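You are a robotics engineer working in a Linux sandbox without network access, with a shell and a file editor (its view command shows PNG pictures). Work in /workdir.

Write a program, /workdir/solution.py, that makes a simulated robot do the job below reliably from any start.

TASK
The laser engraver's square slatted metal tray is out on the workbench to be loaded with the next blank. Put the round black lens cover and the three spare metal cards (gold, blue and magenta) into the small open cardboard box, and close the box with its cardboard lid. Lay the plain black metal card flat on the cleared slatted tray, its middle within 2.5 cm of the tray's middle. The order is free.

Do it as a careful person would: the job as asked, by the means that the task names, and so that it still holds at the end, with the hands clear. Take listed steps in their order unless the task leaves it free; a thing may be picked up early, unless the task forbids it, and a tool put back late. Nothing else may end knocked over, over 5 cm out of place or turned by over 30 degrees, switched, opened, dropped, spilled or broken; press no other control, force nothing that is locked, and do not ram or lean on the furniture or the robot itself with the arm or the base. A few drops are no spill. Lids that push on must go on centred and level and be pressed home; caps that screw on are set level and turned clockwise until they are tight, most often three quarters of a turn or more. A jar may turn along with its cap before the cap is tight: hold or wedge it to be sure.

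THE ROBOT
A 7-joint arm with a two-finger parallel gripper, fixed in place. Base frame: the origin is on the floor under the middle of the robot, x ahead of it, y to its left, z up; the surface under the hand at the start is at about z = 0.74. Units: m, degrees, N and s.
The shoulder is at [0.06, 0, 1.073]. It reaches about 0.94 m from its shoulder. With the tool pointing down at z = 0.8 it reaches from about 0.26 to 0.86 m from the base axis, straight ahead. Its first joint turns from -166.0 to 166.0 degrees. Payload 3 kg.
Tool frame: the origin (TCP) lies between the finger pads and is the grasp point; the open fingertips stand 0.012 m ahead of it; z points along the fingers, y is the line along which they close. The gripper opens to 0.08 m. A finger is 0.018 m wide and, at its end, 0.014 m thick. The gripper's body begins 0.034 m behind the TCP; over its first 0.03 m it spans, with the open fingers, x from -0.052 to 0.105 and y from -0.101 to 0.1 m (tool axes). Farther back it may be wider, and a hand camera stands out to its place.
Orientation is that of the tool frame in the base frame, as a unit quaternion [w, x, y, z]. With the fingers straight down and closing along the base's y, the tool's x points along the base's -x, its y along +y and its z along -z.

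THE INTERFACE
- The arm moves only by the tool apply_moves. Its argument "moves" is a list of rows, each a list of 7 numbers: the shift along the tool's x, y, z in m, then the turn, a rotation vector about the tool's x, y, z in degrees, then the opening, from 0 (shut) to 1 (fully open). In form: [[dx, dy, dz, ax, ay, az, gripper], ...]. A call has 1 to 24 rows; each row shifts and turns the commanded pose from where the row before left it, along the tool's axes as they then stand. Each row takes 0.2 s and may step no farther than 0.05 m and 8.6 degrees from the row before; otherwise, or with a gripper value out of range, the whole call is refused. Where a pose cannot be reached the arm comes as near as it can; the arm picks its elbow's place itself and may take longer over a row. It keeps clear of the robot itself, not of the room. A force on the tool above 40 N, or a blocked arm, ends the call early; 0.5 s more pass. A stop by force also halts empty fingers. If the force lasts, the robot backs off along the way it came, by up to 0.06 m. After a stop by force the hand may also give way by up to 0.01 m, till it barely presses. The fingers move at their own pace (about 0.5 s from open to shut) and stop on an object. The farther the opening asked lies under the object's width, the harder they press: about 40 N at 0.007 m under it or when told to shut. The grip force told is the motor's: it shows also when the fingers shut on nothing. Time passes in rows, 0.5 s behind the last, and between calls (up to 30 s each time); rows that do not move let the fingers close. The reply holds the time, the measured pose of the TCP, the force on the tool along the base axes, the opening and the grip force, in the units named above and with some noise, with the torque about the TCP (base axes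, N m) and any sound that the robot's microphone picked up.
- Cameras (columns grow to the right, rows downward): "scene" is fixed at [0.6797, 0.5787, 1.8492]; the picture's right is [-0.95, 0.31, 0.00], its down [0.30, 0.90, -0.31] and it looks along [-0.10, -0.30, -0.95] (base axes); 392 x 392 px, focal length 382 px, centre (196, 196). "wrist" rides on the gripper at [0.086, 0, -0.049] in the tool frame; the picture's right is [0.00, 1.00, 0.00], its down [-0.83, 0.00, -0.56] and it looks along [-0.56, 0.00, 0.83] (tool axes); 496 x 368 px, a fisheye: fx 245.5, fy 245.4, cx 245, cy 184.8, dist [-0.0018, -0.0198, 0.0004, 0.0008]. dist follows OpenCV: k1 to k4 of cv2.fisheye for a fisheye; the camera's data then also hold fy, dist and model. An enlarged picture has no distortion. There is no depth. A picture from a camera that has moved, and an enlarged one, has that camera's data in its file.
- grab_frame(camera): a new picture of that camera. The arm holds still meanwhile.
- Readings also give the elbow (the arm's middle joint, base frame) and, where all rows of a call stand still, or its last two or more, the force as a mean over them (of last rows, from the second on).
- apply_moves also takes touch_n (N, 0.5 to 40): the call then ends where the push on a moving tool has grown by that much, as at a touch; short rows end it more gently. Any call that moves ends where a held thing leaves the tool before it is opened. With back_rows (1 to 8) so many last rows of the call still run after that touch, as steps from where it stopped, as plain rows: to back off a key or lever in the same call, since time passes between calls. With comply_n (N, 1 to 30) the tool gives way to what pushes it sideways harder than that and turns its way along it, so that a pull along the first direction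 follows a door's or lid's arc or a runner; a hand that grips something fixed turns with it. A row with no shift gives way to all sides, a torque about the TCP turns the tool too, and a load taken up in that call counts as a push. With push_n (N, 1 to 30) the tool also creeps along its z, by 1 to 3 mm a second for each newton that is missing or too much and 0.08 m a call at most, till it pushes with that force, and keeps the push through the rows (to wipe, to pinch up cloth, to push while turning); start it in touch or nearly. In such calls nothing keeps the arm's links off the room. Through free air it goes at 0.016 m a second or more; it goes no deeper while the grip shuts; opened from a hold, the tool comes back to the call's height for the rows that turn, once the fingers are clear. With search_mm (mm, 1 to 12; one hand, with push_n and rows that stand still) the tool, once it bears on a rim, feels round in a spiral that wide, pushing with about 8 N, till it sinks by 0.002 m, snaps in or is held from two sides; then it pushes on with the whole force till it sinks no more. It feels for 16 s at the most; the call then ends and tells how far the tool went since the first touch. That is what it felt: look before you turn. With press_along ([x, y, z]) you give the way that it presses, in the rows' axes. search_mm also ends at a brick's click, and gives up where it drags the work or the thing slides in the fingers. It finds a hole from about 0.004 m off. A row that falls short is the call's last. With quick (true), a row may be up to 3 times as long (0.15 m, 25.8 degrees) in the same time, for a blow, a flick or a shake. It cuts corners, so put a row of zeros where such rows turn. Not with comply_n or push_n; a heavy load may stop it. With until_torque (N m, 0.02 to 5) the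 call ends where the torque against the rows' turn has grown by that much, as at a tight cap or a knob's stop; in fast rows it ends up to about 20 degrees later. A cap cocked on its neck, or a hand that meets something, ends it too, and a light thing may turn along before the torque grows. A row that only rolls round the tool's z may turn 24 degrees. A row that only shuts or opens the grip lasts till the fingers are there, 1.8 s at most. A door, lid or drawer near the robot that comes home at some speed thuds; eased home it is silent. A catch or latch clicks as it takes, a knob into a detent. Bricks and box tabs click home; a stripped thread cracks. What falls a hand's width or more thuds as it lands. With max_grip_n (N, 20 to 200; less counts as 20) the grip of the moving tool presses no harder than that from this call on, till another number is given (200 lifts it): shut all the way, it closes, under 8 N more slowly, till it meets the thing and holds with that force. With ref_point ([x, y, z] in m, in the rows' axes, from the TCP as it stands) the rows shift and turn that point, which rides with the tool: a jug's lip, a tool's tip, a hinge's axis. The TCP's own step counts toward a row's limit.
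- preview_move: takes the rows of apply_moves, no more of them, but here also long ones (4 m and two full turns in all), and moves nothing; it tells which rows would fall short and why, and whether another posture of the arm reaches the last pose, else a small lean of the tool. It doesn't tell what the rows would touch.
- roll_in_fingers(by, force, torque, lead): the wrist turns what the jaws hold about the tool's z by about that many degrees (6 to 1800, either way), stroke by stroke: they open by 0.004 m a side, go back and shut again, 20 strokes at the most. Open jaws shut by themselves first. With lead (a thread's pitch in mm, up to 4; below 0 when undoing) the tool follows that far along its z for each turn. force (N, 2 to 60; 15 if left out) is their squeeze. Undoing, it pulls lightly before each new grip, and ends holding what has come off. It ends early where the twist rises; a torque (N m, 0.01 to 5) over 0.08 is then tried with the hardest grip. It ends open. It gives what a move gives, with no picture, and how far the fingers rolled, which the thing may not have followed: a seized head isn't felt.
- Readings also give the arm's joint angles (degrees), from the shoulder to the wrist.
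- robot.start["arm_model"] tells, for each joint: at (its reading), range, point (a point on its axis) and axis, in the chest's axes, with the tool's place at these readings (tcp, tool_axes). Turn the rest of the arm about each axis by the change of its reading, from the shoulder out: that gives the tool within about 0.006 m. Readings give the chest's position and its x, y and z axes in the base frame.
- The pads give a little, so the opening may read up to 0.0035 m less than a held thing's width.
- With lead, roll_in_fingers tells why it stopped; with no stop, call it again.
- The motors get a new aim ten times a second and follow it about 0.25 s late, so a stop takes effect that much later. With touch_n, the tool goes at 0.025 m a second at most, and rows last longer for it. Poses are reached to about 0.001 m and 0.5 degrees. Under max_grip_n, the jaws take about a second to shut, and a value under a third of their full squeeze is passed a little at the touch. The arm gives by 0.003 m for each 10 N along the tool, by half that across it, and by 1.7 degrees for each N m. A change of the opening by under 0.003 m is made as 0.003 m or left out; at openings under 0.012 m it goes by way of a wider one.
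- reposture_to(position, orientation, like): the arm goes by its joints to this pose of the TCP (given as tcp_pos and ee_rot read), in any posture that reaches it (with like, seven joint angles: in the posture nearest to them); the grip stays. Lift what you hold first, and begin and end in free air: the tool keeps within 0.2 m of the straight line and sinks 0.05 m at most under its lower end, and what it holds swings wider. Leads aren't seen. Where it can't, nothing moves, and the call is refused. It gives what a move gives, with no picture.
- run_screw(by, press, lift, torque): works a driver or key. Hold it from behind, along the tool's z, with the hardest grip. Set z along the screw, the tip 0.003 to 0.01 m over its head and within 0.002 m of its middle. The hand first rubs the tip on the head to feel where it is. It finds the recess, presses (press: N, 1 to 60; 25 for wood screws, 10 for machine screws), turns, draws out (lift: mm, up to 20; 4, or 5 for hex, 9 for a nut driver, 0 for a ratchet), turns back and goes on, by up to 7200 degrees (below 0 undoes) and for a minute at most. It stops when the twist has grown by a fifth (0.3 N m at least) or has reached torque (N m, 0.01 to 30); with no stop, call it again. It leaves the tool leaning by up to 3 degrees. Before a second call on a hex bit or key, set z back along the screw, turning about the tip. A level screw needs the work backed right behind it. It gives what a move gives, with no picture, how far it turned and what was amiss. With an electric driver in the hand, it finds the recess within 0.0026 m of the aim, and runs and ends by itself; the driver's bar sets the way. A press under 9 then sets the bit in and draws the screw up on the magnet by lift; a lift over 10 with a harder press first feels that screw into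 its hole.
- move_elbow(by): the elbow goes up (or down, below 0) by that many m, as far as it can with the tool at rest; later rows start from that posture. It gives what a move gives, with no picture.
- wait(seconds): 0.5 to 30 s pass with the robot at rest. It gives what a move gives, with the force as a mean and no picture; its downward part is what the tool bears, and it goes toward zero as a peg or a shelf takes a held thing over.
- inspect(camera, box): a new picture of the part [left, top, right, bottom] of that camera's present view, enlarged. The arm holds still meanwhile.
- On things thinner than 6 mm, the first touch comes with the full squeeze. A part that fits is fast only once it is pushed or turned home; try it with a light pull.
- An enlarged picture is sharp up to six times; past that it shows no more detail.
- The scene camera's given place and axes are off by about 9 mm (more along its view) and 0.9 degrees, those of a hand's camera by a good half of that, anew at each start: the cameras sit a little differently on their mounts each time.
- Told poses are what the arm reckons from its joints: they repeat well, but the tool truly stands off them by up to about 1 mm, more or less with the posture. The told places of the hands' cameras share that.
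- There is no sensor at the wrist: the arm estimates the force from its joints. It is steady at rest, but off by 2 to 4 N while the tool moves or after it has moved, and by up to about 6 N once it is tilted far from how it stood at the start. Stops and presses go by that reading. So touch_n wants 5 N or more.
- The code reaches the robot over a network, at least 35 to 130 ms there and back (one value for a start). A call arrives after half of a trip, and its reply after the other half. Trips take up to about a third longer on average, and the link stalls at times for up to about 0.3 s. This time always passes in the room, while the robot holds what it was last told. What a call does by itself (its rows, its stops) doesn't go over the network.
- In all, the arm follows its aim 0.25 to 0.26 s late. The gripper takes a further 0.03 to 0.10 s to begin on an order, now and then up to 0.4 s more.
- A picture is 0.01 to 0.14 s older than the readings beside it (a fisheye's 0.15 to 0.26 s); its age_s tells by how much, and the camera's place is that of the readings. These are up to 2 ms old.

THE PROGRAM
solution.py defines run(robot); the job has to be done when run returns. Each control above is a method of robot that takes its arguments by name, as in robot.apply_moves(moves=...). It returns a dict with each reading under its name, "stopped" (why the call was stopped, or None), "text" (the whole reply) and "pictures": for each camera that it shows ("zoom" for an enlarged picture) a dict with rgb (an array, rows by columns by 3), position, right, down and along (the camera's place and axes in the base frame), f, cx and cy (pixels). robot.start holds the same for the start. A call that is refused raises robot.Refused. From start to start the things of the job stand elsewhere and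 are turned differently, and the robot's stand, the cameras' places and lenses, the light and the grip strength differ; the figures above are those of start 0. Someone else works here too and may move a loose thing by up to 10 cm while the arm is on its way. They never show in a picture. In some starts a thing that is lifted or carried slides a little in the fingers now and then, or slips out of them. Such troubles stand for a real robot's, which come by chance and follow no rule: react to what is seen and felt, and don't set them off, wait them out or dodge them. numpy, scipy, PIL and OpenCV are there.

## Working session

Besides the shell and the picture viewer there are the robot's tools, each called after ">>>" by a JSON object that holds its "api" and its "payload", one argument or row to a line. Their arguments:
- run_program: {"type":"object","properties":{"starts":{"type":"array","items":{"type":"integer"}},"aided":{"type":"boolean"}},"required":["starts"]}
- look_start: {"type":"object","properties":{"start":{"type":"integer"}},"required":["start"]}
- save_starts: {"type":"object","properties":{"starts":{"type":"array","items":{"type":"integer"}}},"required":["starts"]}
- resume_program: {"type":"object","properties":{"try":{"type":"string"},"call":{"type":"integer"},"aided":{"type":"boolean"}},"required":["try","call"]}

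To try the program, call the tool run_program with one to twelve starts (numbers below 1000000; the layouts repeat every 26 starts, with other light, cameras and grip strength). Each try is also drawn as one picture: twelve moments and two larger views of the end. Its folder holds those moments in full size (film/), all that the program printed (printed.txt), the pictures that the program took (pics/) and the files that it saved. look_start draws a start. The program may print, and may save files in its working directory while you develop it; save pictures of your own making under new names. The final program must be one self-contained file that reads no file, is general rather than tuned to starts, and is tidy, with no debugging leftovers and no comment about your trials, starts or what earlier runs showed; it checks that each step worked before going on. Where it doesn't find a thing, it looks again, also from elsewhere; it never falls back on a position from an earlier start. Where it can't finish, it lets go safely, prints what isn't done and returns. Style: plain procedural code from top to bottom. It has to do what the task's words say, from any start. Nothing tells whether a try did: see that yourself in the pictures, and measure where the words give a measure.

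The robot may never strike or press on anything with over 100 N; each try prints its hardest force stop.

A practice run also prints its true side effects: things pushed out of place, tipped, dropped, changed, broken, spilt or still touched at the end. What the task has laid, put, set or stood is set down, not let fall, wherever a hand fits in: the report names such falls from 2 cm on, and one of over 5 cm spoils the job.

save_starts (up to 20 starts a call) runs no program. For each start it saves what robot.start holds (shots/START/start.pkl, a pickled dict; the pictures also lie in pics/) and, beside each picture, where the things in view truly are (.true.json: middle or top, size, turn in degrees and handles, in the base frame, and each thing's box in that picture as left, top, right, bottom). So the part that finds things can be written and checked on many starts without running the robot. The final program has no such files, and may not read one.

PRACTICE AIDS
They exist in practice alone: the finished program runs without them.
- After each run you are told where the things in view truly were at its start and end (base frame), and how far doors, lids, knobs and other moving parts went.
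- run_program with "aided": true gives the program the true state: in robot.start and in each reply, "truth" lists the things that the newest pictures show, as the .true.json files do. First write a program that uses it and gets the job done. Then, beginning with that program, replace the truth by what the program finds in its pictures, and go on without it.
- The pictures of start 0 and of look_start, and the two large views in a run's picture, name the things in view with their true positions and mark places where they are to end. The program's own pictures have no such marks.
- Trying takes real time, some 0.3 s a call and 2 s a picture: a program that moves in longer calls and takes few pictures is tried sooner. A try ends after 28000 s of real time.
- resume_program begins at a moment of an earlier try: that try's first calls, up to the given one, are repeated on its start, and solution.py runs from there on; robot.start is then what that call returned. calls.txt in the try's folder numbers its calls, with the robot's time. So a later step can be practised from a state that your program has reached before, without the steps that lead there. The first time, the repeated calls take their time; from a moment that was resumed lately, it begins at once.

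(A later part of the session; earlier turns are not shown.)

```bash
cd /workdir && sed -n 420,780p solution.py
```

```text
    """Bring a wrist that was rolled over for the lid back to its plain posture, well above the bench."""
    here = S['aim'][0]
    place = SHOULDER + min(radius(here), 0.55) * heading(bearing(here)) + UP * (BENCH + 0.25)
    move(flat(here) + UP * max(here[2], BENCH + 0.16))
    move(place, rest=1)
    try:
        reposture(place, pointing_down(bearing(here)), [bearing(here), 5, 0, 125, 0, 50, 0])
    except S['robot'].Refused:
        S['aim'] = measured()


def travel(place, axes, width=None, **options):
    """Go over the things on the bench to a pose, turning the wrist the way that keeps clear of its stop."""
    S['aim'] = measured()
    if abs(S['reply']['joint angles'][4]) > 75:
        unroll_wrist()
    here, now = S['aim']
    clear = BENCH + 0.12
    if here[2] < clear - 0.01:
        go(flat(here) + UP * clear)
    above = flat(place) + UP * max(place[2], clear)
    if Rotation.from_matrix(now.T @ axes).magnitude() > 2:
        middle = (S['aim'][0] + above) / 2
        go(middle, reaching(middle, bearing(middle)), width)
    if place[2] < clear:
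        go(above, axes, width, rest=1)
        S['aim'] = measured()
    go(place, axes, width, **options)


def grab(camera='wrist'):
    return make_view(S['robot'].grab_frame(camera=camera)['pictures'][camera])


def look_at(place, height=0.2, turn=0, ahead=0.6):
    """A hand picture from that height over the bench, with the place so many camera heights ahead of the camera."""
    yaw = bearing(place) + turn
    offset = flat(place) - heading(yaw) * (ahead * (height + 0.049) - 0.086) - SHOULDER
    offset *= np.clip(np.linalg.norm(offset), 0.27, 0.73) / np.linalg.norm(offset)
    travel(SHOULDER + offset + UP * (BENCH + height), pointing_down(yaw), rest=2)
    if abs((S['reply']['elbow'] - SHOULDER) @ heading(bearing(SHOULDER + offset) + 90)) > 0.08:
        S['robot'].move_elbow(by=0.3)
        go(rest=2)
    return grab()


# ---------------------------------------------------------------- finding things

def survey():
    """Wide views of the work area: the hand camera from three sides, and the scene camera past the arm."""
    views = []
    for side in (35, 0, -35):
        yaw = S['ahead'] + side
        travel(SHOULDER + 0.52 * heading(yaw) + UP * (BENCH + 0.36), pointing_down(yaw), 0.08, rest=1)
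        views += [grab(), grab('scene')] if side else [grab()]
    return views


def guesses(name, views):
    """Places where wide views show something like that thing, likeliest first."""
    found = []
    for view in views:
        for score, place, yaw in spot(name, [view], SHOULDER + 0.45 * heading(S['ahead']), 0.7, 0.004):
            if score > 0.4 and radius(place) < 0.97 and is_that(name, view, place, yaw):
                found.append((score - 2 * max(0, radius(place) - 0.8), place, yaw))
    places = []
    for _, place, yaw in sorted(found, key=lambda guess: -guess[0]):
        if all(distance(place, other) > 0.06 for other, _ in places):
            places.append((place, yaw))
    return places[:3]


def is_that(name, view, place, yaw):
    """Tell apart things that look alike."""
    if 'edge' in S and depth(place) < -0.02:
        return False
    if name in ('box', 'lid'):
        return is_plain(view, place, yaw) == (name == 'lid')
    return name == 'tray' or not covers('box', place, -0.01)


def confirm(name, guess):
    """Look closely for a thing round a guessed place. Gives the view if it is there, and notes where it lies."""
    views = []
    for turn in (0, 0, 60, -60):
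        view = look_at(guess, turn=turn)
        views = views[-1:] + [view] if name == 'black card' else [view]
        found = [match for match in spot(name, views, guess, 0.13, 0.0015, floor_under(name, guess))
                 if match[0] > 0.2 and is_that(name, view, *match[1:])]
        if not found:
            if name == 'black card' and turn == 0:
                continue
            return None
        score, place, yaw = found[0]
        if floor_under(name, place) != floor_under(name, guess):
            score, place, yaw = spot(name, views, place, 0.03, 0.0015, floor_under(name, place))[0]
        if name in ('box', 'lid'):
            place, yaw, score = fit_standing(name, views, place, yaw)
        moved, guess = distance(place, guess), place
        enough = 0.78 if name in CARDS else 0.52 if name == 'tray' else 0.6
        if moved < 0.04 and score > (0.42 if name == 'black card' and covers('tray', place) else enough):
            S['seen'][name] = place, yaw
            return view
    return None


def find(name):
    """Find a thing where it was last seen, or else anywhere. Gives its place, its yaw and the view of it."""
    view = confirm(name, last_seen(name)) if name in S['seen'] else None
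    if view is None:
        for place, _ in guesses(name, survey()):
            view = view or confirm(name, place)
    if view is None:
        raise Missing(f'the {name} is not to be seen')
    return (*S['seen'][name], view)


def get_bearings():
    """Note roughly where everything lies, true up the hand camera on the lid, and find the bench's front edge."""
    wide = survey()
    for name in ('box', 'lid', 'tray', 'cover', *CARDS):
        for guess in guesses(name, wide)[:1]:
            S['seen'][name] = guess
    for _ in range(3):
        if 'lid' not in S['seen']:
            find('lid')
        place, yaw = S['seen']['lid']
        views = [look_at(place, *pose) for pose in ((0.14, -75, 0.55), (0.3, -35, 0.15), (0.22, 0, 0.8),
                                                    (0.14, 75, 0.55), (0.2, 0, 0.6))]
        _, place, yaw = spot('lid', views[-1:], place, 0.13, 0.002)[0]
        place, yaw, agreement = fit_standing('lid', views, place, yaw, with_mount=True, reaches=(24, 12, 6, 3, 2))
        if agreement > 0.7:
            S['seen']['lid'] = place, yaw
            break
        S['mount'] = np.zeros(6)
        del S['seen']['lid']
    S['edge'] = bench_edge([view for view in wide if view['fisheye']], S['ahead'] + np.arange(-45, 45, 0.25))
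    return 'lid' in S['seen']


# ---------------------------------------------------------------- the cards and the cover

def drag(place, floor, way):
    """Slide a flat thing along by pressing the fingertips on it at that place."""
    travel(place + UP * (floor + 0.05), reaching(place, bearing(place)), 0.014)
    if feel_down(floor - 0.004) < floor + 0.025:
        move(rest=2, push_n=6)
        move(S['aim'][0] + way, step=0.003, push_n=6)
    S['aim'] = measured()
    shift_by(UP * 0.03)


def plan_grasp(name, place, yaw, view, must_slide):
    """The shortest slide after which the hand has room at a thing, then the point and the yaw to take it by."""
    busy, tall = clutter(view, name)
    if floor_under(name, place) > BENCH and not must_slide:
        busy = busy[:0]
    length, width, _ = SIZE[name]
    if name == 'cover':
        holds = [(0, bearing(place) + turn) for turn in (0, 30, -30, 60, -60, 90)]
    else:
        holds = [(along, nearest(yaw, bearing(place), 180)) for along in (0, -0.012, 0.012, -0.02, 0.02)]
    slides = [np.zeros(3)] * (not must_slide) + [far * heading(bearing(place) + turn)
                                                 for far in (0.03, 0.045, 0.06, 0.08, 0.1, 0.12)
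                                                 for turn in (180, 150, 210, 120, 240, 90, 270, 45, 315, 0)]
    for slide in slides:
        spare = 0.008 * slide.any()
        if slide.any() and (depth(place + slide) < 0.05
                            or within(busy, place + slide, yaw, length / 2, width / 2).sum() > 5):
            continue
        for along, grasp_yaw in holds[:1] if slide.any() else holds:
            point = place + slide + along * heading(grasp_yaw)
            fingers = point + np.outer((-1, 1), heading(grasp_yaw + 90)) * (width / 2 + 0.014)
            if (radius(point) < REACH - 2 * spare and depth(fingers).min() > 0.008 + spare
                    and within(busy, point, grasp_yaw, 0.011 + spare, width / 2 + 0.023 + spare).sum() < 3
                    and within(tall, point, grasp_yaw, 0.045 + spare, 0.104 + spare).sum() < 6):
                return slide, point, grasp_yaw
    grasp_yaw = holds[0][1]
    return heading(bearing(place)) * -0.05 * (radius(place) > REACH), place, grasp_yaw


def open_fingers(width):
    """Ease the fingertips off what they stand on, and open them."""
    for _ in range(3):
        move(S['aim'][0] + UP * 0.0007)
        if not move(width=width, rest=2):
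            break


def pick(name):
    """Take a card or the cover by its edges. Gives where its middle is from the TCP, along the hand's yaw."""
    failures = slides = 0
    for _ in range(10):
        before = last_seen(name)
        if name == 'cover' and 'tray' in S['seen']:
            confirm('tray', last_seen('tray'))
        place, yaw, view = find(name)
        floor = floor_under(name, place)
        failures *= distance(place, before) < 0.015
        slide, point, grasp_yaw = plan_grasp(name, place, yaw, view, must_slide=failures == 3)
        if slide.any() and (slides < 4 or radius(point) > REACH):
            nearer = heading(bearing(place)) * np.clip(radius(place) - 0.8, 0, 0.018)
            drag(place - nearer, floor + SIZE[name][2], slide)
            S['seen'][name] = place + slide, yaw
            failures, slides = 0, slides + 1
            continue
        width = SIZE[name][1]
        travel(point - slide + UP * (floor + 0.065), pointing_down(grasp_yaw, 1), width + 0.012)
        if feel_down(floor - 0.004) < floor + 0.005:
            touched = S['aim'][0]
            if name in CARDS:
                move(width=width + np.array([0.0085, 0.005, 0.0005]), rest=1)
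                move(S['aim'][0] - UP * 0.002)
                move(width=width - SQUEEZE, rest=3)
            else:
                move(width=width - np.array([0, 0.005]), rest=3)
            if holding() and abs(S['reply']['width'] - width) < 0.004:
                S['held'], S['picked'] = name, (flat(touched), grasp_yaw)
                S['lifted'].add(name)
                return (place + slide - point) @ heading(grasp_yaw)
            move(touched)
            open_fingers(width + 0.012)
        failures += 1
    raise Trouble(f'the {name} cannot be picked up')


def carry(place, axes=None):
    """Move with a card or the cover in the hand, and note where it fell if it is lost on the way."""
    try:
        go(place, axes, step=0.025, turn=5, rest=1)
    finally:
        S['seen'][S['held']] = flat(measured()[0]), 0.0
    if not holding():
        raise Trouble(f'the {S["held"]} slipped from the fingers')


def carry_to(point, yaw, over=RIM):
    """Carry low, just over that height, and keep to the clear front of the bench on the way."""
    height = UP * (over + 0.008 + TIP)
    carry(flat(S['aim'][0]) + height)
    back = depth(point) - max(0.12, min(depth(S['aim'][0]), 0.2))
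    via = point - heading(S['edge'][0]) * back if back > 0.05 else (flat(S['aim'][0]) + point) / 2
    carry(via + height, pointing_down(bearing(via)))
    carry(point + height, reaching(point, yaw))


def release():
    """Open the fingers off a thing that has been set down, and draw them up."""
    open_fingers(SIZE[S.pop('held')][1] + 0.007)
    shift_by(UP * 0.06, step=0.02)


def shove(wall, yaw, height, end, turn=0):
    """Push the middle of a straight wall along that yaw to its end place, with the two open fingers side by side,
    and steer it round by that turn on the way."""
    start = wall - heading(yaw) * 0.017
    axes = reaching(start, nearest(yaw, bearing(start) - turn / 2, 180))
    travel(start + UP * (RIM + 0.04), axes, 0.08)
    if feel_down(height) > height + 0.003:
        raise Trouble('the fingers found no room beside what they were to push')
    shift_by(heading(yaw) * 0.008, step=0.004)
    go(end - heading(yaw + turn) * 0.009 + UP * S['aim'][0][2], turned(UP, turn) @ axes, step=0.006, turn=2)
    shift_by(-heading(yaw + turn) * 0.004)
    shift_by(UP * 0.05)


def find_box():
    """Find the open box, and draw it a little nearer by the inside of its front wall if it is out of reach."""
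    for _ in range(3):
        place, yaw, view = find('box')
        yaw = nearest(yaw, bearing(place), 90)
        if radius(place) < 0.805:
            break
        pull = -heading(yaw) * (radius(place) - 0.795) / np.cos(np.radians(yaw - bearing(place)))
        wall = place - heading(yaw) * (SIZE['box'][0] / 2 - 0.002)
        shove(wall, yaw + 180, RIM - 0.012, wall + pull)
        S['pulled'] += pull
        S['seen']['box'] = place + pull, yaw
    return place, yaw, view


def check_box(box, yaw):
    """See past the held thing that the box still stands there, and give its exact place and yaw.
    Where the box was found unmoved after a doubt, the doubt is not raised again."""
    place, seen_yaw, agreement = fit_standing('box', [grab()], box, yaw)
    if agreement > 0.42 and distance(place, box) < 0.008:
        return place, seen_yaw
    if distance(box, S['doubted']) < 0.004:
        return box, yaw
    S['doubted'] = box
    raise Trouble('the box is not where it was')


def clear_rim(name, box, yaw, view):
    """If a card that slipped leans on the box's near wall, take it by its edges and move it off to its lower side.
    Gives whether it did."""
    cell, wall = 0.0015, box - heading(yaw) * SIZE['box'][0] / 2
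    rgb, _, places = top_view(view, wall, 0.08, RIM, cell)
    ahead, aside, _ = ((places[likeness(name, rgb, cell, RIM) > 0.5] - wall) @ turned(UP, yaw)).T
    at_wall = (np.abs(ahead) < 0.008) & (np.abs(aside) < 0.06)
    if at_wall.sum() < 60:
        return False
    way = heading(yaw) * np.sign(np.median(ahead))
    point = wall + way * 0.015 + heading(yaw + 90) * np.clip(np.median(aside[at_wall]), -0.014, 0.014)
    travel(point + UP * (RIM + 0.06), pointing_down(yaw), 0.07)
    feel_down(BENCH + 0.014)
    move(width=SIZE[name][1] + np.array([0.01, 0.005, 0.0005, -SQUEEZE]), rest=3)
    taken = holding()
    if taken:
        move(S['aim'][0] + way * 0.04 + UP * 0.002, step=0.005)
        S['seen'][name] = point + way * 0.06, yaw
    open_fingers(0.066)
    shift_by(UP * 0.06, step=0.02)
    return taken


def lower_into_box(box, yaw, along):
    """Bring the held thing squarely over the near wall, and set it down. This goes in stages with a look at the box
    in between, since a cover that has tilted in the fingers would shove it."""
    carry_to(box - heading(yaw) * (along + 0.125), yaw)
    looks = (0.075, 0.038) if S['held'] == 'cover' else (0.038,)
    for back in (*looks, np.clip(radius(box) - 0.765, 0, 0.014)):
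        point = box - heading(yaw) * (along + back)
        carry(point + UP * S['aim'][0][2], reaching(point, yaw))
        if back in looks:
            check_box(box, yaw)
    if feel_down(BENCH) > BENCH + 0.022:
        raise Trouble(f'the {S["held"]} does not go down into the box')
    release()


def stow(name):
    """Put a card or the cover into the box, unless it lies there already."""
    box, yaw, view = find_box()
    if name in S['lifted'] - S['stowed'] - {'cover'} and clear_rim(name, box, yaw, view):
        return False
    if spot(name, [view], box, 0.05, 0.0015, BENCH + 0.003)[0][0] > 0.35:
        S['stowed'].add(name)
        return True
    try:
        along = pick(name)
    except Missing:
        if name in S['stowed']:
            return True
        raise
    lower_into_box(box, yaw, along)
    S['stowed'].add(name)
    return False


def lay_black_card():
    """Lay the black card on the middle of the tray, unless it lies there already."""
    tray, yaw, _ = find('tray')
    if covers('tray', last_seen('black card'), 0.03) and distance(find('black card')[0], tray) < 0.015:
        return True
    along = pick('black card')
    yaw = nearest(yaw, bearing(tray), 90)
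    carry_to(tray - heading(yaw) * along, yaw, BENCH + SIZE['tray'][2] + 0.002)
    if abs(feel_down(BENCH + 0.01) - BENCH - SIZE['tray'][2]) > 0.004:
        raise Trouble('the tray is not where it was')
    release()
```

```bash
cd /workdir && sed -n 780,1106p solution.py
```

```text
    release()
    return False


# ---------------------------------------------------------------- the lid

def plan_lid(place, lid_yaw, box, box_yaw, slack):
    """How to hold the lid so that the arm reaches both the pinch at the bench's edge and the pose over the box:
    the lid's yaw at the edge, the corner to pinch (1 left, -1 right), the hand's yaw off the lid's, and the yaw of
    the lid over the box."""
    plans = []
    for swing, corner, turn in itertools.product(range(28, 46), (1, -1), range(-45, 46)):
        over_box = nearest(box_yaw, bearing(box) + swing - 5, 90)
        skew = bearing(box) + swing - over_box
        for lie in nearest(lid_yaw + turn - S['edge'][0], 0, 90) + np.array([0, -90, 90]):
            if (-30 < skew < 46 and corner * skew < 3 and -2 - slack < corner * lie < 55 + slack
                    and 4 - slack < lie + skew < 40 + slack):
                yaw = S['edge'][0] + lie
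                point = place + turned(UP, yaw) @ pinch_point(corner)
                wrist = point - heading(S['edge'][0]) * (depth(point) + OVERHANG) - heading(yaw + skew) * 0.245
                cramped = max(0, S['wrist room'] - 0.003 * slack - radius(wrist))
                cost = abs(turn) + 3000 * cramped + abs(skew) / 50 + abs(lie + skew - 22) / 30 + abs(swing - 35) / 40
                plans.append((cost, yaw, corner, skew, over_box))
    if not plans:
        raise Trouble('no hold on the lid reaches the box')
    return min(plans)[1:]


def pinch_point(corner):
    """Where the TCP holds the lid, in the lid's own frame: at a corner, with a rim under the finger both ways."""
    return np.array([0.006 - HALF_LID, corner * (HALF_LID - 0.008), 0])


def overhang(place, yaw, corner):
    return -depth(place + turned(UP, yaw) @ pinch_point(corner))


def in_the_way(places, margin):
    return covers('box', places, margin).any() or covers('tray', places, margin).any()


def plan_push(place, yaw, wanted, corner, home, to_tray):
    """The push on one side of the lid that brings it nearest to the wanted yaw and overhang, and keeps it between its
    home and the tray: the push's yaw, the lid's end place and its turn. None where no push helps."""
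    askew = wanted - nearest(yaw, wanted, 90)
    square = HALF_LID * np.array(list(itertools.product((-1, 0, 1), (-1, 0, 1), [0])))

    def amiss(end, turn):
        aside = (end - home) @ to_tray
        return (abs(OVERHANG - overhang(end, wanted, corner)) + 3 * max(0, -aside, aside - 0.07)
                + 0.004 * abs(askew - turn))

    best, push = amiss(place, 0) - 0.002, None
    for way in yaw + np.arange(0, 360, 90):
        fingers = place - heading(way) * (HALF_LID + 0.017) + np.outer((-0.047, 0.047), heading(way + 90))
        if radius(fingers.mean(0)) > REACH or in_the_way(fingers, 0.016):
            continue
        for length in np.arange(0.002, 0.2, 0.001):
            turn = np.clip(askew, -380 * length, 380 * length)
            end = place + heading(way + turn / 2) * length
            if (overhang(end, wanted, corner) > max(OVERHANG + 0.001, overhang(place, wanted, corner))
                    or in_the_way(end + square @ turned(UP, yaw + turn).T, 0.008)):
                break
            if (amiss(end, turn) < best and (end - home) @ to_tray > -0.008
                    and depth(end) < max(0.14, depth(place) - 0.05)):
                best, push = amiss(end, turn), (way, end, turn)
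    return push


def measure_edges(place, view):
    """Measure the bench's front edge before the lid anew. Gives the inward normal and the offset of its side edge."""
    inward = S['edge'][0]
    foot = place - heading(inward) * depth(place)
    close = look_at(foot + heading(inward) * 0.06, 0.2, inward - bearing(foot) - 75, 0.3)
    S['edge'] = bench_edge([close], inward + np.arange(-1.5, 1.6, 0.25), foot, 0.02)
    side = inward + 90 * np.sign((last_seen('tray') - place) @ heading(inward + 90))
    return heading(side), bench_edge([view, close], [side], place - 0.2 * heading(side), 0.17)[1]


def bring_lid_to_edge(box, box_yaw):
    """Slide the lid, too wide for the fingers, till one corner stands out over the bench's front edge."""
    home = end = SHOULDER
    for _ in range(12):
        place, yaw, view = find('lid')
        if distance(place, end) > 0.04:
            home, (to_tray, side) = place, measure_edges(place, view)
        wanted, corner, skew, over_box = plan_lid(place, yaw, box, box_yaw, 3)
        if abs(nearest(yaw, wanted, 90) - wanted) < 0.5 and abs(overhang(place, wanted, corner) - OVERHANG) < 0.004:
            return place, wanted, corner, skew, over_box
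        wanted, corner, _, _ = plan_lid(place, yaw, box, box_yaw, 0)
        breadth = HALF_LID * np.abs(heading(wanted - S['edge'][0])).sum()
        home = home + to_tray * max(0, side + breadth + 0.012 - home @ to_tray)
        push = plan_push(place, yaw, wanted, corner, home, to_tray)
        if push:
            way, end, turn = push
            shove(place - heading(way) * HALF_LID, way, BENCH + 0.005, end - heading(way + turn) * HALF_LID, turn)
        else:
            end, turn = home + heading(S['edge'][0]) * (0.11 - depth(home)) + to_tray * 0.025, 0
            drag(place, BENCH + SIZE['lid'][2], end - place)
        S['seen']['lid'] = end, yaw + turn
    raise Trouble('the lid cannot be brought to the edge')


def hold_lid_at(point, where, lid_axes, **options):
    """Move the hand so that this point of the held lid comes to that place, with the lid turned so."""
    pinch, hand_axes = S['grip']
    go(where + lid_axes @ (pinch - point), lid_axes @ hand_axes, **options)
    if abs(S['reply']['width'] - S['pinched']) > 0.0006:
        raise Trouble('the lid has tipped in the fingers')


def pinch_lid(place, yaw, corner, skew):
    """Pinch the lid's free corner with the hand level."""
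    hand_axes = turned(UP, skew) @ np.array([[0, 0, 1], [1, 0, 0], [0, 1, 0.0]])
    axes = turned(UP, yaw) @ hand_axes
    point = place + turned(UP, yaw) @ pinch_point(corner) + UP * (BENCH + SIZE['lid'][2] / 2)
    before = point - axes[:, 2] * 0.035
    reposture(before + UP * 0.18, axes, [bearing(before) - 25, 30, 0, 130, 110, 80, -90])
    try:
        go(before + UP * 0.11, axes, 0.045, step=0.03)
        go(before, step=0.005, touch_n=10)
    except Trouble:
        S['wrist room'] += 0.025
        raise
    if not move(point, step=0.005, touch_n=10):
        move(width=0.02, rest=2)
        move(width=0.0, rest=3)
    if not (holding() and abs(S['reply']['width'] - SIZE['lid'][2]) < 0.004):
        back_off()
        raise Trouble('the fingers missed the lid')
    S.update(held='lid', picked=(point, axes), grip=(pinch_point(corner), hand_axes), pinched=S['reply']['width'])


def back_off():
    """Open the level hand, and draw it back and up."""
    move(width=0.045, rest=2)
    shift_by(-S['aim'][1][:, 2] * 0.035, step=0.01)
    shift_by(UP * 0.18)


def put_lid_back(point, axes):
    """Lay the held lid down where it was pinched."""
    height = UP * (BENCH + 0.17)
    go(flat(S['aim'][0]) + height, step=0.01)
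    go(flat(point) + height, axes, step=0.02, turn=3)
    go(point + UP * 0.11, step=0.02)
    move(point, step=0.005, touch_n=10)


def lid_has_slid(centre, axes, box, box_yaw):
    """Whether the scene camera sees the held lid elsewhere than in that pose, going by its outline beside the box."""
    view = grab('scene')
    corners = np.array(list(itertools.product((-0.5, 0.5), (-0.5, 0.5), (0, 1)))) * SIZE['box']
    hidden = project(view, box + UP * BENCH + corners @ turned(UP, box_yaw).T)
    cv2.fillConvexPoly(view['valid'], cv2.convexHull(np.round(hidden).astype(np.int32)), 0)
    slide, agreement = fit_block([view], SIZE['lid'], lambda v: (centre + axes @ flat(v), axes @ turned(UP, v[2])),
                                 np.zeros(3), (0.005, 0.005, 4), reaches=(5, 3, 2))
    return agreement < 0.4 or np.hypot(*slide[:2]) > 0.007 or abs(slide[2]) > 4


def release_lid(yaw):
    """Let the lid's near end down on the lower finger, then draw that out."""
    del S['held']
    move(width=np.arange(0.0165, 0.067, 0.0033))
    move(S['aim'][0] - heading(yaw) * 0.035, step=0.003)
    move(S['aim'][0] - heading(yaw) * 0.02 + UP * 0.07, step=0.02)


def hook_lid(place, yaw, corner, box, over_box):
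    """Carry the lid nose down to the box, nest a far corner on the box's corner, and let it down."""
    low = -corner
    nose = np.array([HALF_LID - 0.002, low * (HALF_LID - 0.002), -SIZE['lid'][2] / 2])
    start = place + turned(UP, yaw) @ nose * (1, 1, 0)
    *box_in_scene, clearly = fit_standing('box', [grab('scene')], box, over_box)

    def at_corner(box, yaw, ahead, aside, up, roll):
        half = SIZE['box'][0] / 2
        return (box + turned(UP, yaw) @ (half + ahead, low * (half + aside), RIM + up),
                turned(UP, yaw) @ turned((1, 0, 0), -low * roll) @ turned((0, 1, 0), PITCH))

    def over_corner(*pose, **options):
        hold_lid_at(nose, *at_corner(box, over_box, *pose), **options)

    hover = 0.009, 0.008, 0.05, 0
    hold_lid_at(nose, start + UP * (BENCH + 0.012), turned(UP, yaw), step=0.006)
    hold_lid_at(nose, start + UP * (RIM + 0.05), turned(UP, yaw) @ turned((0, 1, 0), PITCH), step=0.014, turn=3)
    over_corner(*hover, step=0.02, turn=3, rest=2)
    S['aim'] = measured()
    box, over_box = check_box(box, over_box)
    where, axes = at_corner(*box_in_scene, *hover)
    if clearly > 0.8 and S['slides'] < 3 and lid_has_slid(where - axes @ nose, axes, *box_in_scene):
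        S['slides'] += 1
        raise Trouble('the lid has slid in the fingers')
    over_corner(0.009, 0.008, 0.012, 6, step=0.008, turn=2)
    over_corner(0.009, 0.008, -0.01, 6, step=0.004)
    over_corner(0.0, 0.008, -0.01, 6, step=0.003)
    over_corner(0.0, 0.0, -0.01, 6, step=0.003)
    over_corner(-0.005, -0.004, -0.01, 6, step=0.002)
    over_corner(-0.005, -0.003, -0.01, 0, turn=1.5)
    over_corner(-0.007, -0.002, -0.011, 0, step=0.002, rest=1)
    S['seen']['box'], S['lid on'] = (box + turned(UP, over_box) @ (-0.007, -0.004 * low, 0), over_box), True
    release_lid(over_box)


def draw_lid(box, yaw):
    """With one finger against the box's wall and the other on the lid, shut the hand a little: this draws the lid
    against that yaw across the box, till its rim drops over the wall. Gives where the box then stands."""
    lean, opening = 28, 0.078
    axes = turned(UP, yaw) @ turned((0, 1, 0), -lean) @ pointing_down(-90)
    across = heading(yaw) * np.cos(np.radians(lean)) + UP * np.sin(np.radians(lean))
    lower_tip = box - heading(yaw) * (SIZE['box'][0] / 2 + 0.004) + UP * (RIM - 0.024)
    point = lower_tip - axes[:, 2] * TIP + across * opening / 2
    travel(point + UP * 0.05, axes, opening)
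    on_the_rim = feel_down(point[2] - TIP - 0.007) > point[2] - TIP + 0.012
    if not on_the_rim:
        move(S['aim'][0] - UP * 0.0007, rest=1)
        move(S['aim'][0] + UP * 0.0132 * across[2], width=opening - 0.0033 * np.arange(1, 9))
    shift_by(UP * 0.04 - heading(yaw) * 0.012, step=0.01)
    return box + heading(yaw) * (-0.009 if on_the_rim else 0.007)


def lid_height(point):
    """How far the lid's top at that point stands above where it belongs."""
    travel(point + UP * (RIM + 0.05), reaching(point, bearing(point)), 0.0)
    height = feel_down(RIM - 0.003, 8)
    shift_by(UP * 0.03)
    return height - (RIM + 0.004)


def close_box():
    """Lay the lid on the box if it is not there yet, draw it home, and feel whether it sits."""
    if not S['lid on']:
        box, box_yaw, _ = find_box()
        place, yaw, corner, skew, over_box = bring_lid_to_edge(box, box_yaw)
        pinch_lid(place, yaw, corner, skew)
        hook_lid(place, yaw, corner, box, over_box)
    box, yaw = S['seen']['box']
    S['seen']['box'] = draw_lid(box, yaw), yaw
    height = lid_height(last_seen('box'))
    S['lid on'] = height > -0.004
    return abs(height) < 0.003


def return_box():
    """Push the closed box back to where it stood, if it had to be drawn nearer."""
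    if np.linalg.norm(S['pulled']) > 0.025:
        box, yaw = S['seen']['box']
        yaw = nearest(yaw, bearing(box), 90)
        wall = box - heading(yaw) * HALF_LID
        shove(wall - heading(yaw) * 0.006, yaw, RIM - 0.015, wall - S['pulled'])
    return True


# ---------------------------------------------------------------- the job

def free_hand():
    """Set down whatever is still held: where it was picked up or, if that has failed, right below."""
    S['aim'] = measured()
    if S.get('held') == 'lid':
        if holding() and 'picked' in S:
            put_lid_back(*S.pop('picked'))
        elif holding():
            move(S['aim'][0] - UP * 0.15, step=0.005, touch_n=5)
        del S['held']
        back_off()
    elif 'held' in S:
        if holding() and 'picked' in S:
            carry_to(*S.pop('picked'))
        if holding():
            feel_down(BENCH - 0.004)
        release()


def park():
    """Bring the open hand up, clear of everything."""
    travel(SHOULDER + 0.4 * heading(S['ahead']) + UP * (BENCH + 0.3), pointing_down(S['ahead']), 0.08)
    return True


def achieve(step, *arguments, tries=10):
    """Repeat a step, each time with an empty hand, till it finds its work done."""
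    for _ in range(tries):
        try:
            free_hand()
            if step(*arguments):
                return True
        except (Trouble, S['robot'].Refused) as trouble:
            print(f'Trying again: {trouble}')
    return False


def run(robot):
    scene = make_view(robot.start['pictures']['scene'])
    gaze = scene['axes'][:, 2]
    work_area = scene['position'] + gaze * (BENCH - scene['position'][2]) / gaze[2]
    S.clear()
    S.update({
        'robot': robot,
        'reply': robot.start,           # the latest readings
        'width': 0.08,                  # the opening last commanded
        'ahead': bearing(work_area),
        'mount': np.zeros(6),           # shift and turn of the hand camera off its told place
        'seen': {},                     # the last known (place, yaw) of each thing
        'lifted': set(),                # things that have been in the fingers
        'stowed': set(),                # things that have gone into the box
        'pulled': np.zeros(3),          # how far the box was drawn nearer
        'doubted': SHOULDER,            # where the box last seemed to have been moved from
        'wrist room': 0.265,            # wanted between the shoulder and the wrist of the level hand
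        'slides': 0,                    # how often the lid was seen to have slid in the fingers
        'lid on': False,
    })
    undone = []
    if achieve(get_bearings, tries=3):
        achieve(find, 'tray', tries=2)
        for name in ('magenta card', 'blue card', 'cover', 'gold card'):
            if not achieve(stow, name):
                undone.append(f'the {name} is not in the box')
        if not achieve(lay_black_card):
            undone.append('the black card is not on the tray')
        if len(S['stowed']) < 4 or not achieve(close_box, tries=9):
            undone.append('the box is not closed')
        elif not achieve(return_box, tries=1):
            undone.append('the box is not back in its place')
    else:
        undone.append('the whole job, as the things were not found')
    achieve(park, tries=3)
    print('Not done: ' + '; '.join(undone) if undone else 'Done.')
```

>>> {"api": "run_program", "payload": {
  "starts": [2002,2003,2004,2005,2006,2007,2008,2009,2010,2011,2012,2013],
  "aided": false
}}

```text
start 2002: the program ran to its end; ended at 443 s after 303 calls; force stops 3, the hardest at 40 N; side effects: none; picture: runs/039_start2002/film.png
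truly, at the start (base frame, m): black lens cover middle [0.53, 0.25, 0.759], turned -90.0 degrees; small mailing box middle [0.808, 0.074, 0.757], turned -166.0 degrees; metal card middle [0.452, 0.706, 0.74], turned 173.0 degrees; metal card middle [0.569, 0.099, 0.74], turned -66.0 degrees; metal card middle [0.447, -0.142, 0.74], turned 75.0 degrees; mailing box lid middle [0.596, -0.115, 0.748], turned -64.0 degrees; metal card middle [0.565, 0.522, 0.74], turned -90.0 degrees; slatted laser bed top [0.53, 0.25, 0.755], turned -89.0 degrees; slatted aluminium tray middle [0.53, 0.25, 0.747], turned -90.0 degrees
truly, at the end (base frame, m): small mailing box middle [0.812, 0.07, 0.757], turned -166.0 degrees; mailing box lid middle [0.812, 0.07, 0.771], turned -76.0 degrees; metal card middle [0.532, 0.231, 0.755], turned -92.0 degrees; slatted laser bed top [0.538, 0.235, 0.755], turned -90.0 degrees; slatted aluminium tray middle [0.538, 0.235, 0.747], turned -91.0 degrees
truly, parts that move: amber laser shield slides from 0 (shut) to 165 (open) mm: 165 at the start, 165 to 165 on the way, 165 at the end; laser stop button slides from 0 (shut) to 5 (open) mm: 0 at the start, 0 to 0 on the way, 0 at the end
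Trying again: the arm stopped in row 6: the held thing left the tool; the commanded pose is now the measured one
Trying again: the arm stopped in row 6: the held thing left the tool; the commanded pose is now the measured one
Done.

start 2003: the program ran to its end; ended at 409 s after 273 calls; force stops 0; side effects: none; picture: runs/039_start2003/film.png
truly, at the start (base frame, m): black lens cover middle [0.375, 0.516, 0.759], turned -45.0 degrees; small mailing box middle [0.608, 0.509, 0.757], turned -45.0 degrees; metal card middle [0.12, 0.626, 0.74], turned 30.0 degrees; metal card middle [0.517, 0.301, 0.74], turned 62.0 degrees; metal card middle [0.672, 0.19, 0.74], turned 33.0 degrees; mailing box lid middle [0.73, 0.357, 0.748], turned -74.0 degrees; metal card middle [0.172, 0.767, 0.74], turned -45.0 degrees; slatted laser bed top [0.375, 0.516, 0.755], turned -44.0 degrees
truly, at the end (base frame, m): small mailing box middle [0.614, 0.506, 0.757], turned -46.0 degrees; mailing box lid middle [0.613, 0.506, 0.771], turned -46.0 degrees; metal card middle [0.37, 0.513, 0.755], turned -44.0 degrees; slatted laser bed top [0.374, 0.517, 0.755], turned -44.0 degrees; slatted aluminium tray middle [0.374, 0.517, 0.747], turned -45.0 degrees
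truly, parts that move: amber laser shield slides from 0 (shut) to 165 (open) mm: 165 at the start, 165 to 165 on the way, 165 at the end; laser power switch turns from -12 (shut) to 12 (open) degrees: 12 at the start, 12 to 12 on the way, 12 at the end; laser stop button slides from 0 (shut) to 5 (open) mm: 0 at the start, 0 to 0 on the way, 0 at the end
Trying again: the arm stopped in row 9: the held thing left the tool; the commanded pose is now the measured one
Done.

start 2004: the program ran to its end; ended at 387 s after 238 calls; force stops 0; side effects: none; picture: runs/039_start2004/film.png
truly, at the start (base frame, m): black lens cover middle [0.269, 0.552, 0.759], turned -45.0 degrees; small mailing box middle [0.631, 0.52, 0.757], turned 48.0 degrees; metal card middle [0.004, 0.843, 0.74], turned -122.0 degrees; metal card middle [0.311, 0.403, 0.74], turned -127.0 degrees; metal card middle [0.455, 0.368, 0.74], turned -10.0 degrees; mailing box lid middle [0.556, 0.241, 0.748], turned -72.0 degrees; metal card middle [0.303, 0.688, 0.74], turned -45.0 degrees; slatted laser bed top [0.269, 0.552, 0.755], turned -44.0 degrees
truly, at the end (base frame, m): small mailing box middle [0.644, 0.524, 0.757], turned 48.0 degrees; mailing box lid middle [0.644, 0.524, 0.771], turned -42.0 degrees; metal card middle [0.268, 0.547, 0.755], turned -44.0 degrees; slatted laser bed top [0.272, 0.551, 0.755], turned -44.0 degrees; slatted aluminium tray middle [0.272, 0.551, 0.747], turned -45.0 degrees
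truly, parts that move: amber laser shield slides from 0 (shut) to 165 (open) mm: 165 at the start, 165 to 165 on the way, 165 at the end; material dial turns from -50 (shut) to 50 (open) degrees: -50 at the start, -50 to -50 on the way, -50 at the end
Done.

start 2005: the program ran to its end; ended at 360 s after 235 calls; force stops 0; side effects: none; picture: runs/039_start2005/film.png
truly, at the start (base frame, m): black lens cover middle [0.375, 0.516, 0.759], turned -45.0 degrees; small mailing box middle [0.631, 0.504, 0.757], turned -22.0 degrees; metal card middle [0.016, 0.841, 0.74], turned -66.0 degrees; metal card middle [0.563, 0.272, 0.74], turned -35.0 degrees; metal card middle [0.649, 0.216, 0.74], turned -118.0 degrees; mailing box lid middle [0.764, 0.301, 0.748], turned -45.0 degrees; metal card middle [0.218, 0.75, 0.74], turned -45.0 degrees; slatted laser bed top [0.375, 0.516, 0.755], turned -44.0 degrees
truly, at the end (base frame, m): small mailing box middle [0.638, 0.506, 0.757], turned -23.0 degrees; mailing box lid middle [0.637, 0.505, 0.771], turned -23.0 degrees; metal card middle [0.37, 0.514, 0.755], turned -44.0 degrees; slatted laser bed top [0.375, 0.516, 0.755], turned -44.0 degrees; slatted aluminium tray middle [0.375, 0.516, 0.747], turned -45.0 degrees
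truly, parts that move: amber laser shield slides from 0 (shut) to 165 (open) mm: 165 at the start, 165 to 165 on the way, 165 at the end; laser stop button slides from 0 (shut) to 5 (open) mm: 0 at the start, 0 to 0 on the way, 0 at the end
Done.

start 2006: the program ran to its end; ended at 360 s after 245 calls; force stops 0; side effects: none; picture: runs/039_start2006/film.png
truly, at the start (base frame, m): black lens cover middle [0.63, 0.15, 0.759], turned -90.0 degrees; small mailing box middle [0.849, -0.058, 0.757], turned 167.0 degrees; metal card middle [0.74, 0.465, 0.74], turned -167.0 degrees; metal card middle [0.62, 0.033, 0.74], turned -102.0 degrees; metal card middle [0.652, -0.134, 0.74], turned -95.0 degrees; mailing box lid middle [0.71, -0.28, 0.748], turned -33.0 degrees; metal card middle [0.594, 0.369, 0.74], turned -90.0 degrees; slatted laser bed top [0.63, 0.15, 0.755], turned -89.0 degrees; slatted aluminium tray middle [0.63, 0.15, 0.747], turned -90.0 degrees
truly, at the end (base frame, m): small mailing box middle [0.851, -0.064, 0.757], turned 167.0 degrees; mailing box lid middle [0.851, -0.064, 0.771], turned -13.0 degrees; metal card middle [0.637, 0.152, 0.755], turned -90.0 degrees; slatted laser bed top [0.63, 0.15, 0.755], turned -89.0 degrees; slatted aluminium tray middle [0.63, 0.15, 0.747], turned -90.0 degrees
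truly, parts that move: amber laser shield slides from 0 (shut) to 165 (open) mm: 165 at the start, 165 to 165 on the way, 165 at the end; laser stop button slides from 0 (shut) to 5 (open) mm: 0 at the start, 0 to 0 on the way, 0 at the end
Trying again: the arm stopped in row 3: the held thing left the tool; the commanded pose is now the measured one
Done.

start 2007: the program ran to its end; ended at 515 s after 329 calls; force stops 0; side effects: metal card was let fall 3 cm into its place; picture: runs/039_start2007/film.png
truly, at the start (base frame, m): black lens cover middle [0.63, 0.15, 0.759], turned -90.0 degrees; small mailing box middle [0.809, -0.109, 0.757], turned 137.0 degrees; metal card middle [0.721, 0.557, 0.74], turned 33.0 degrees; metal card middle [0.556, 0.008, 0.74], turned -68.0 degrees; metal card middle [0.602, -0.102, 0.74], turned -163.0 degrees; mailing box lid middle [0.595, -0.242, 0.748], turned -96.0 degrees; metal card middle [0.543, 0.344, 0.74], turned -90.0 degrees; slatted laser bed top [0.63, 0.15, 0.755], turned -89.0 degrees; slatted aluminium tray middle [0.63, 0.15, 0.747], turned -90.0 degrees
truly, at the end (base frame, m): small mailing box middle [0.813, -0.099, 0.757], turned 137.0 degrees; mailing box lid middle [0.813, -0.099, 0.771], turned -43.0 degrees; metal card middle [0.635, 0.152, 0.755], turned -90.0 degrees; slatted laser bed top [0.63, 0.15, 0.755], turned -89.0 degrees; slatted aluminium tray middle [0.63, 0.15, 0.747], turned -90.0 degrees
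truly, parts that move: amber laser shield slides from 0 (shut) to 165 (open) mm: 165 at the start, 165 to 165 on the way, 165 at the end; laser stop button slides from 0 (shut) to 5 (open) mm: 0 at the start, 0 to 0 on the way, 0 at the end
Trying again: the arm stopped in row 6: the held thing left the tool; the commanded pose is now the measured one
Trying again: the arm stopped in row 11: the held thing left the tool; the commanded pose is now the measured one
Trying again: the arm stopped in row 4: the held thing left the tool; the commanded pose is now the measured one
Done.

start 2008: the program ran to its end; ended at 316 s after 211 calls; force stops 0; side effects: none; picture: runs/039_start2008/film.png
truly, at the start (base frame, m): black lens cover middle [0.304, 0.516, 0.759], turned -45.0 degrees; small mailing box middle [0.643, 0.532, 0.757], turned -59.0 degrees; metal card middle [0.227, 0.621, 0.74], turned -163.0 degrees; metal card middle [0.363, 0.392, 0.74], turned -116.0 degrees; metal card middle [0.511, 0.424, 0.74], turned -119.0 degrees; mailing box lid middle [0.587, 0.255, 0.748], turned 17.0 degrees; metal card middle [0.291, 0.706, 0.74], turned -45.0 degrees; slatted laser bed top [0.304, 0.516, 0.755], turned -44.0 degrees; slatted aluminium tray middle [0.304, 0.516, 0.747], turned -45.0 degrees
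truly, at the end (base frame, m): small mailing box middle [0.65, 0.529, 0.757], turned -59.0 degrees; mailing box lid middle [0.651, 0.529, 0.771], turned 31.0 degrees; metal card middle [0.301, 0.514, 0.755], turned -46.0 degrees; slatted laser bed top [0.304, 0.516, 0.755], turned -44.0 degrees; slatted aluminium tray middle [0.304, 0.516, 0.747], turned -45.0 degrees
truly, parts that move: amber laser shield slides from 0 (shut) to 165 (open) mm: 165 at the start, 165 to 165 on the way, 165 at the end; laser stop button slides from 0 (shut) to 5 (open) mm: 0 at the start, 0 to 0 on the way, 0 at the end
Done.

start 2009: the program ran to its end; ended at 421 s after 283 calls; force stops 0; side effects: none; picture: runs/039_start2009/film.png
truly, at the start (base frame, m): black lens cover middle [0.587, -0.304, 0.759], turned -135.0 degrees; small mailing box middle [0.576, -0.579, 0.757], turned -67.0 degrees; metal card middle [0.929, -0.017, 0.74], turned 112.0 degrees; metal card middle [0.426, -0.412, 0.74], turned -167.0 degrees; metal card middle [0.252, -0.614, 0.74], turned 170.0 degrees; mailing box lid middle [0.385, -0.704, 0.748], turned -113.0 degrees; metal card middle [0.807, -0.19, 0.74], turned -135.0 degrees; slatted laser bed top [0.587, -0.304, 0.755], turned -134.0 degrees
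truly, at the end (base frame, m): small mailing box middle [0.577, -0.574, 0.757], turned -67.0 degrees; mailing box lid middle [0.577, -0.575, 0.771], turned -67.0 degrees; metal card middle [0.58, -0.305, 0.755], turned -136.0 degrees; slatted laser bed top [0.587, -0.304, 0.755], turned -134.0 degrees; slatted aluminium tray middle [0.587, -0.304, 0.747], turned -135.0 degrees
truly, parts that move: amber laser shield slides from 0 (shut) to 165 (open) mm: 165 at the start, 165 to 165 on the way, 165 at the end; laser stop button slides from 0 (shut) to 5 (open) mm: 0 at the start, 0 to 0 on the way, 0 at the end
Done.

start 2010: the program ran to its end; ended at 346 s after 222 calls; force stops 0; side effects: none; picture: runs/039_start2010/film.png
truly, at the start (base frame, m): black lens cover middle [0.339, 0.41, 0.759], turned -45.0 degrees; small mailing box middle [0.634, 0.442, 0.757], turned 140.0 degrees; metal card middle [0.082, 0.792, 0.74], turned 62.0 degrees; metal card middle [0.448, 0.275, 0.74], turned 111.0 degrees; metal card middle [0.485, 0.16, 0.74], turned 73.0 degrees; mailing box lid middle [0.652, 0.214, 0.748], turned -146.0 degrees; metal card middle [0.143, 0.702, 0.74], turned -45.0 degrees; slatted laser bed top [0.339, 0.41, 0.755], turned -44.0 degrees; slatted aluminium tray middle [0.339, 0.41, 0.747], turned -45.0 degrees
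truly, at the end (base frame, m): small mailing box middle [0.638, 0.444, 0.757], turned 141.0 degrees; mailing box lid middle [0.639, 0.445, 0.771], turned -130.0 degrees; metal card middle [0.336, 0.407, 0.755], turned -46.0 degrees; slatted laser bed top [0.338, 0.411, 0.755], turned -44.0 degrees; slatted aluminium tray middle [0.338, 0.411, 0.747], turned -45.0 degrees; grey spacer middle [0.462, 0.581, 0.748], turned -45.0 degrees
truly, parts that move: amber laser shield slides from 0 (shut) to 165 (open) mm: 165 at the start, 165 to 165 on the way, 165 at the end; laser stop button slides from 0 (shut) to 5 (open) mm: 0 at the start, 0 to 0 on the way, 0 at the end; laser power switch turns from -12 (shut) to 12 (open) degrees: 12 at the start, 12 to 12 on the way, 12 at the end
Done.

start 2011: the program ran to its end; ended at 363 s after 233 calls; force stops 0; side effects: none; picture: runs/039_start2011/film.png
truly, at the start (base frame, m): black lens cover middle [0.339, 0.339, 0.759], turned -45.0 degrees; small mailing box middle [0.701, 0.38, 0.757], turned -30.0 degrees; metal card middle [0.086, 0.571, 0.74], turned -5.0 degrees; metal card middle [0.495, 0.214, 0.74], turned 155.0 degrees; metal card middle [0.462, 0.095, 0.74], turned -153.0 degrees; mailing box lid middle [0.668, 0.046, 0.748], turned -111.0 degrees; metal card middle [0.256, 0.447, 0.74], turned -45.0 degrees; slatted laser bed top [0.339, 0.339, 0.755], turned -44.0 degrees; slatted aluminium tray middle [0.339, 0.339, 0.747], turned -45.0 degrees; grey spacer middle [0.462, 0.51, 0.748], turned -45.0 degrees
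truly, at the end (base frame, m): small mailing box middle [0.701, 0.385, 0.757], turned -30.0 degrees; mailing box lid middle [0.702, 0.385, 0.771], turned -120.0 degrees; metal card middle [0.34, 0.334, 0.755], turned -44.0 degrees; slatted laser bed top [0.343, 0.336, 0.755], turned -44.0 degrees; slatted aluminium tray middle [0.343, 0.336, 0.747], turned -45.0 degrees; grey spacer middle [0.462, 0.51, 0.748], turned -45.0 degrees; grey spacer middle [0.504, 0.552, 0.748], turned -45.0 degrees
truly, parts that move: amber laser shield slides from 0 (shut) to 165 (open) mm: 165 at the start, 165 to 165 on the way, 165 at the end; laser stop button slides from 0 (shut) to 5 (open) mm: 0 at the start, 0 to 0 on the way, 0 at the end
Done.

start 2012: the program ran to its end; ended at 417 s after 274 calls; force stops 0; side effects: none; picture: runs/039_start2012/film.png
truly, at the start (base frame, m): black lens cover middle [0.339, 0.481, 0.759], turned -45.0 degrees; small mailing box middle [0.636, 0.469, 0.757], turned 110.0 degrees; metal card middle [0.246, 0.625, 0.74], turned 102.0 degrees; metal card middle [0.53, 0.26, 0.74], turned 105.0 degrees; metal card middle [0.578, 0.141, 0.74], turned 164.0 degrees; mailing box lid middle [0.729, 0.24, 0.748], turned -21.0 degrees; metal card middle [0.0, 0.717, 0.74], turned -45.0 degrees; slatted laser bed top [0.339, 0.481, 0.755], turned -44.0 degrees; slatted aluminium tray middle [0.339, 0.481, 0.747], turned -45.0 degrees
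truly, at the end (base frame, m): small mailing box middle [0.633, 0.47, 0.757], turned 110.0 degrees; mailing box lid middle [0.633, 0.47, 0.771], turned 20.0 degrees; metal card middle [0.336, 0.478, 0.755], turned -46.0 degrees; slatted laser bed top [0.339, 0.481, 0.755], turned -44.0 degrees; slatted aluminium tray middle [0.339, 0.481, 0.747], turned -45.0 degrees
truly, parts that move: amber laser shield slides from 0 (shut) to 165 (open) mm: 165 at the start, 165 to 165 on the way, 165 at the end; laser stop button slides from 0 (shut) to 5 (open) mm: 0 at the start, 0 to 0 on the way, 0 at the end
Trying again: the arm stopped in row 3: the held thing left the tool; the commanded pose is now the measured one
Done.

start 2013: the program ran to its end; ended at 348 s after 234 calls; force stops 1, the hardest at 40 N; side effects: none; picture: runs/039_start2013/film.png
truly, at the start (base frame, m): black lens cover middle [0.269, 0.481, 0.759], turned -45.0 degrees; small mailing box middle [0.642, 0.502, 0.757], turned -45.0 degrees; metal card middle [0.076, 0.662, 0.74], turned -119.0 degrees; metal card middle [0.327, 0.334, 0.74], turned -70.0 degrees; metal card middle [0.41, 0.29, 0.74], turned -72.0 degrees; mailing box lid middle [0.584, 0.235, 0.748], turned 45.0 degrees; metal card middle [0.18, 0.719, 0.74], turned -45.0 degrees; slatted laser bed top [0.269, 0.481, 0.755], turned -44.0 degrees
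truly, at the end (base frame, m): small mailing box middle [0.648, 0.497, 0.757], turned -45.0 degrees; mailing box lid middle [0.648, 0.497, 0.771], turned 45.0 degrees; metal card middle [0.266, 0.482, 0.755], turned -43.0 degrees; slatted laser bed top [0.269, 0.481, 0.755], turned -44.0 degrees; slatted aluminium tray middle [0.269, 0.481, 0.747], turned -45.0 degrees
truly, parts that move: amber laser shield slides from 0 (shut) to 165 (open) mm: 165 at the start, 165 to 165 on the way, 165 at the end; laser power switch turns from -12 (shut) to 12 (open) degrees: 12 at the start, 12 to 12 on the way, 12 at the end; laser stop button slides from 0 (shut) to 5 (open) mm: 0 at the start, 0 to 0 on the way, 0 at the end
Trying again: the box is not where it was
Done.
```

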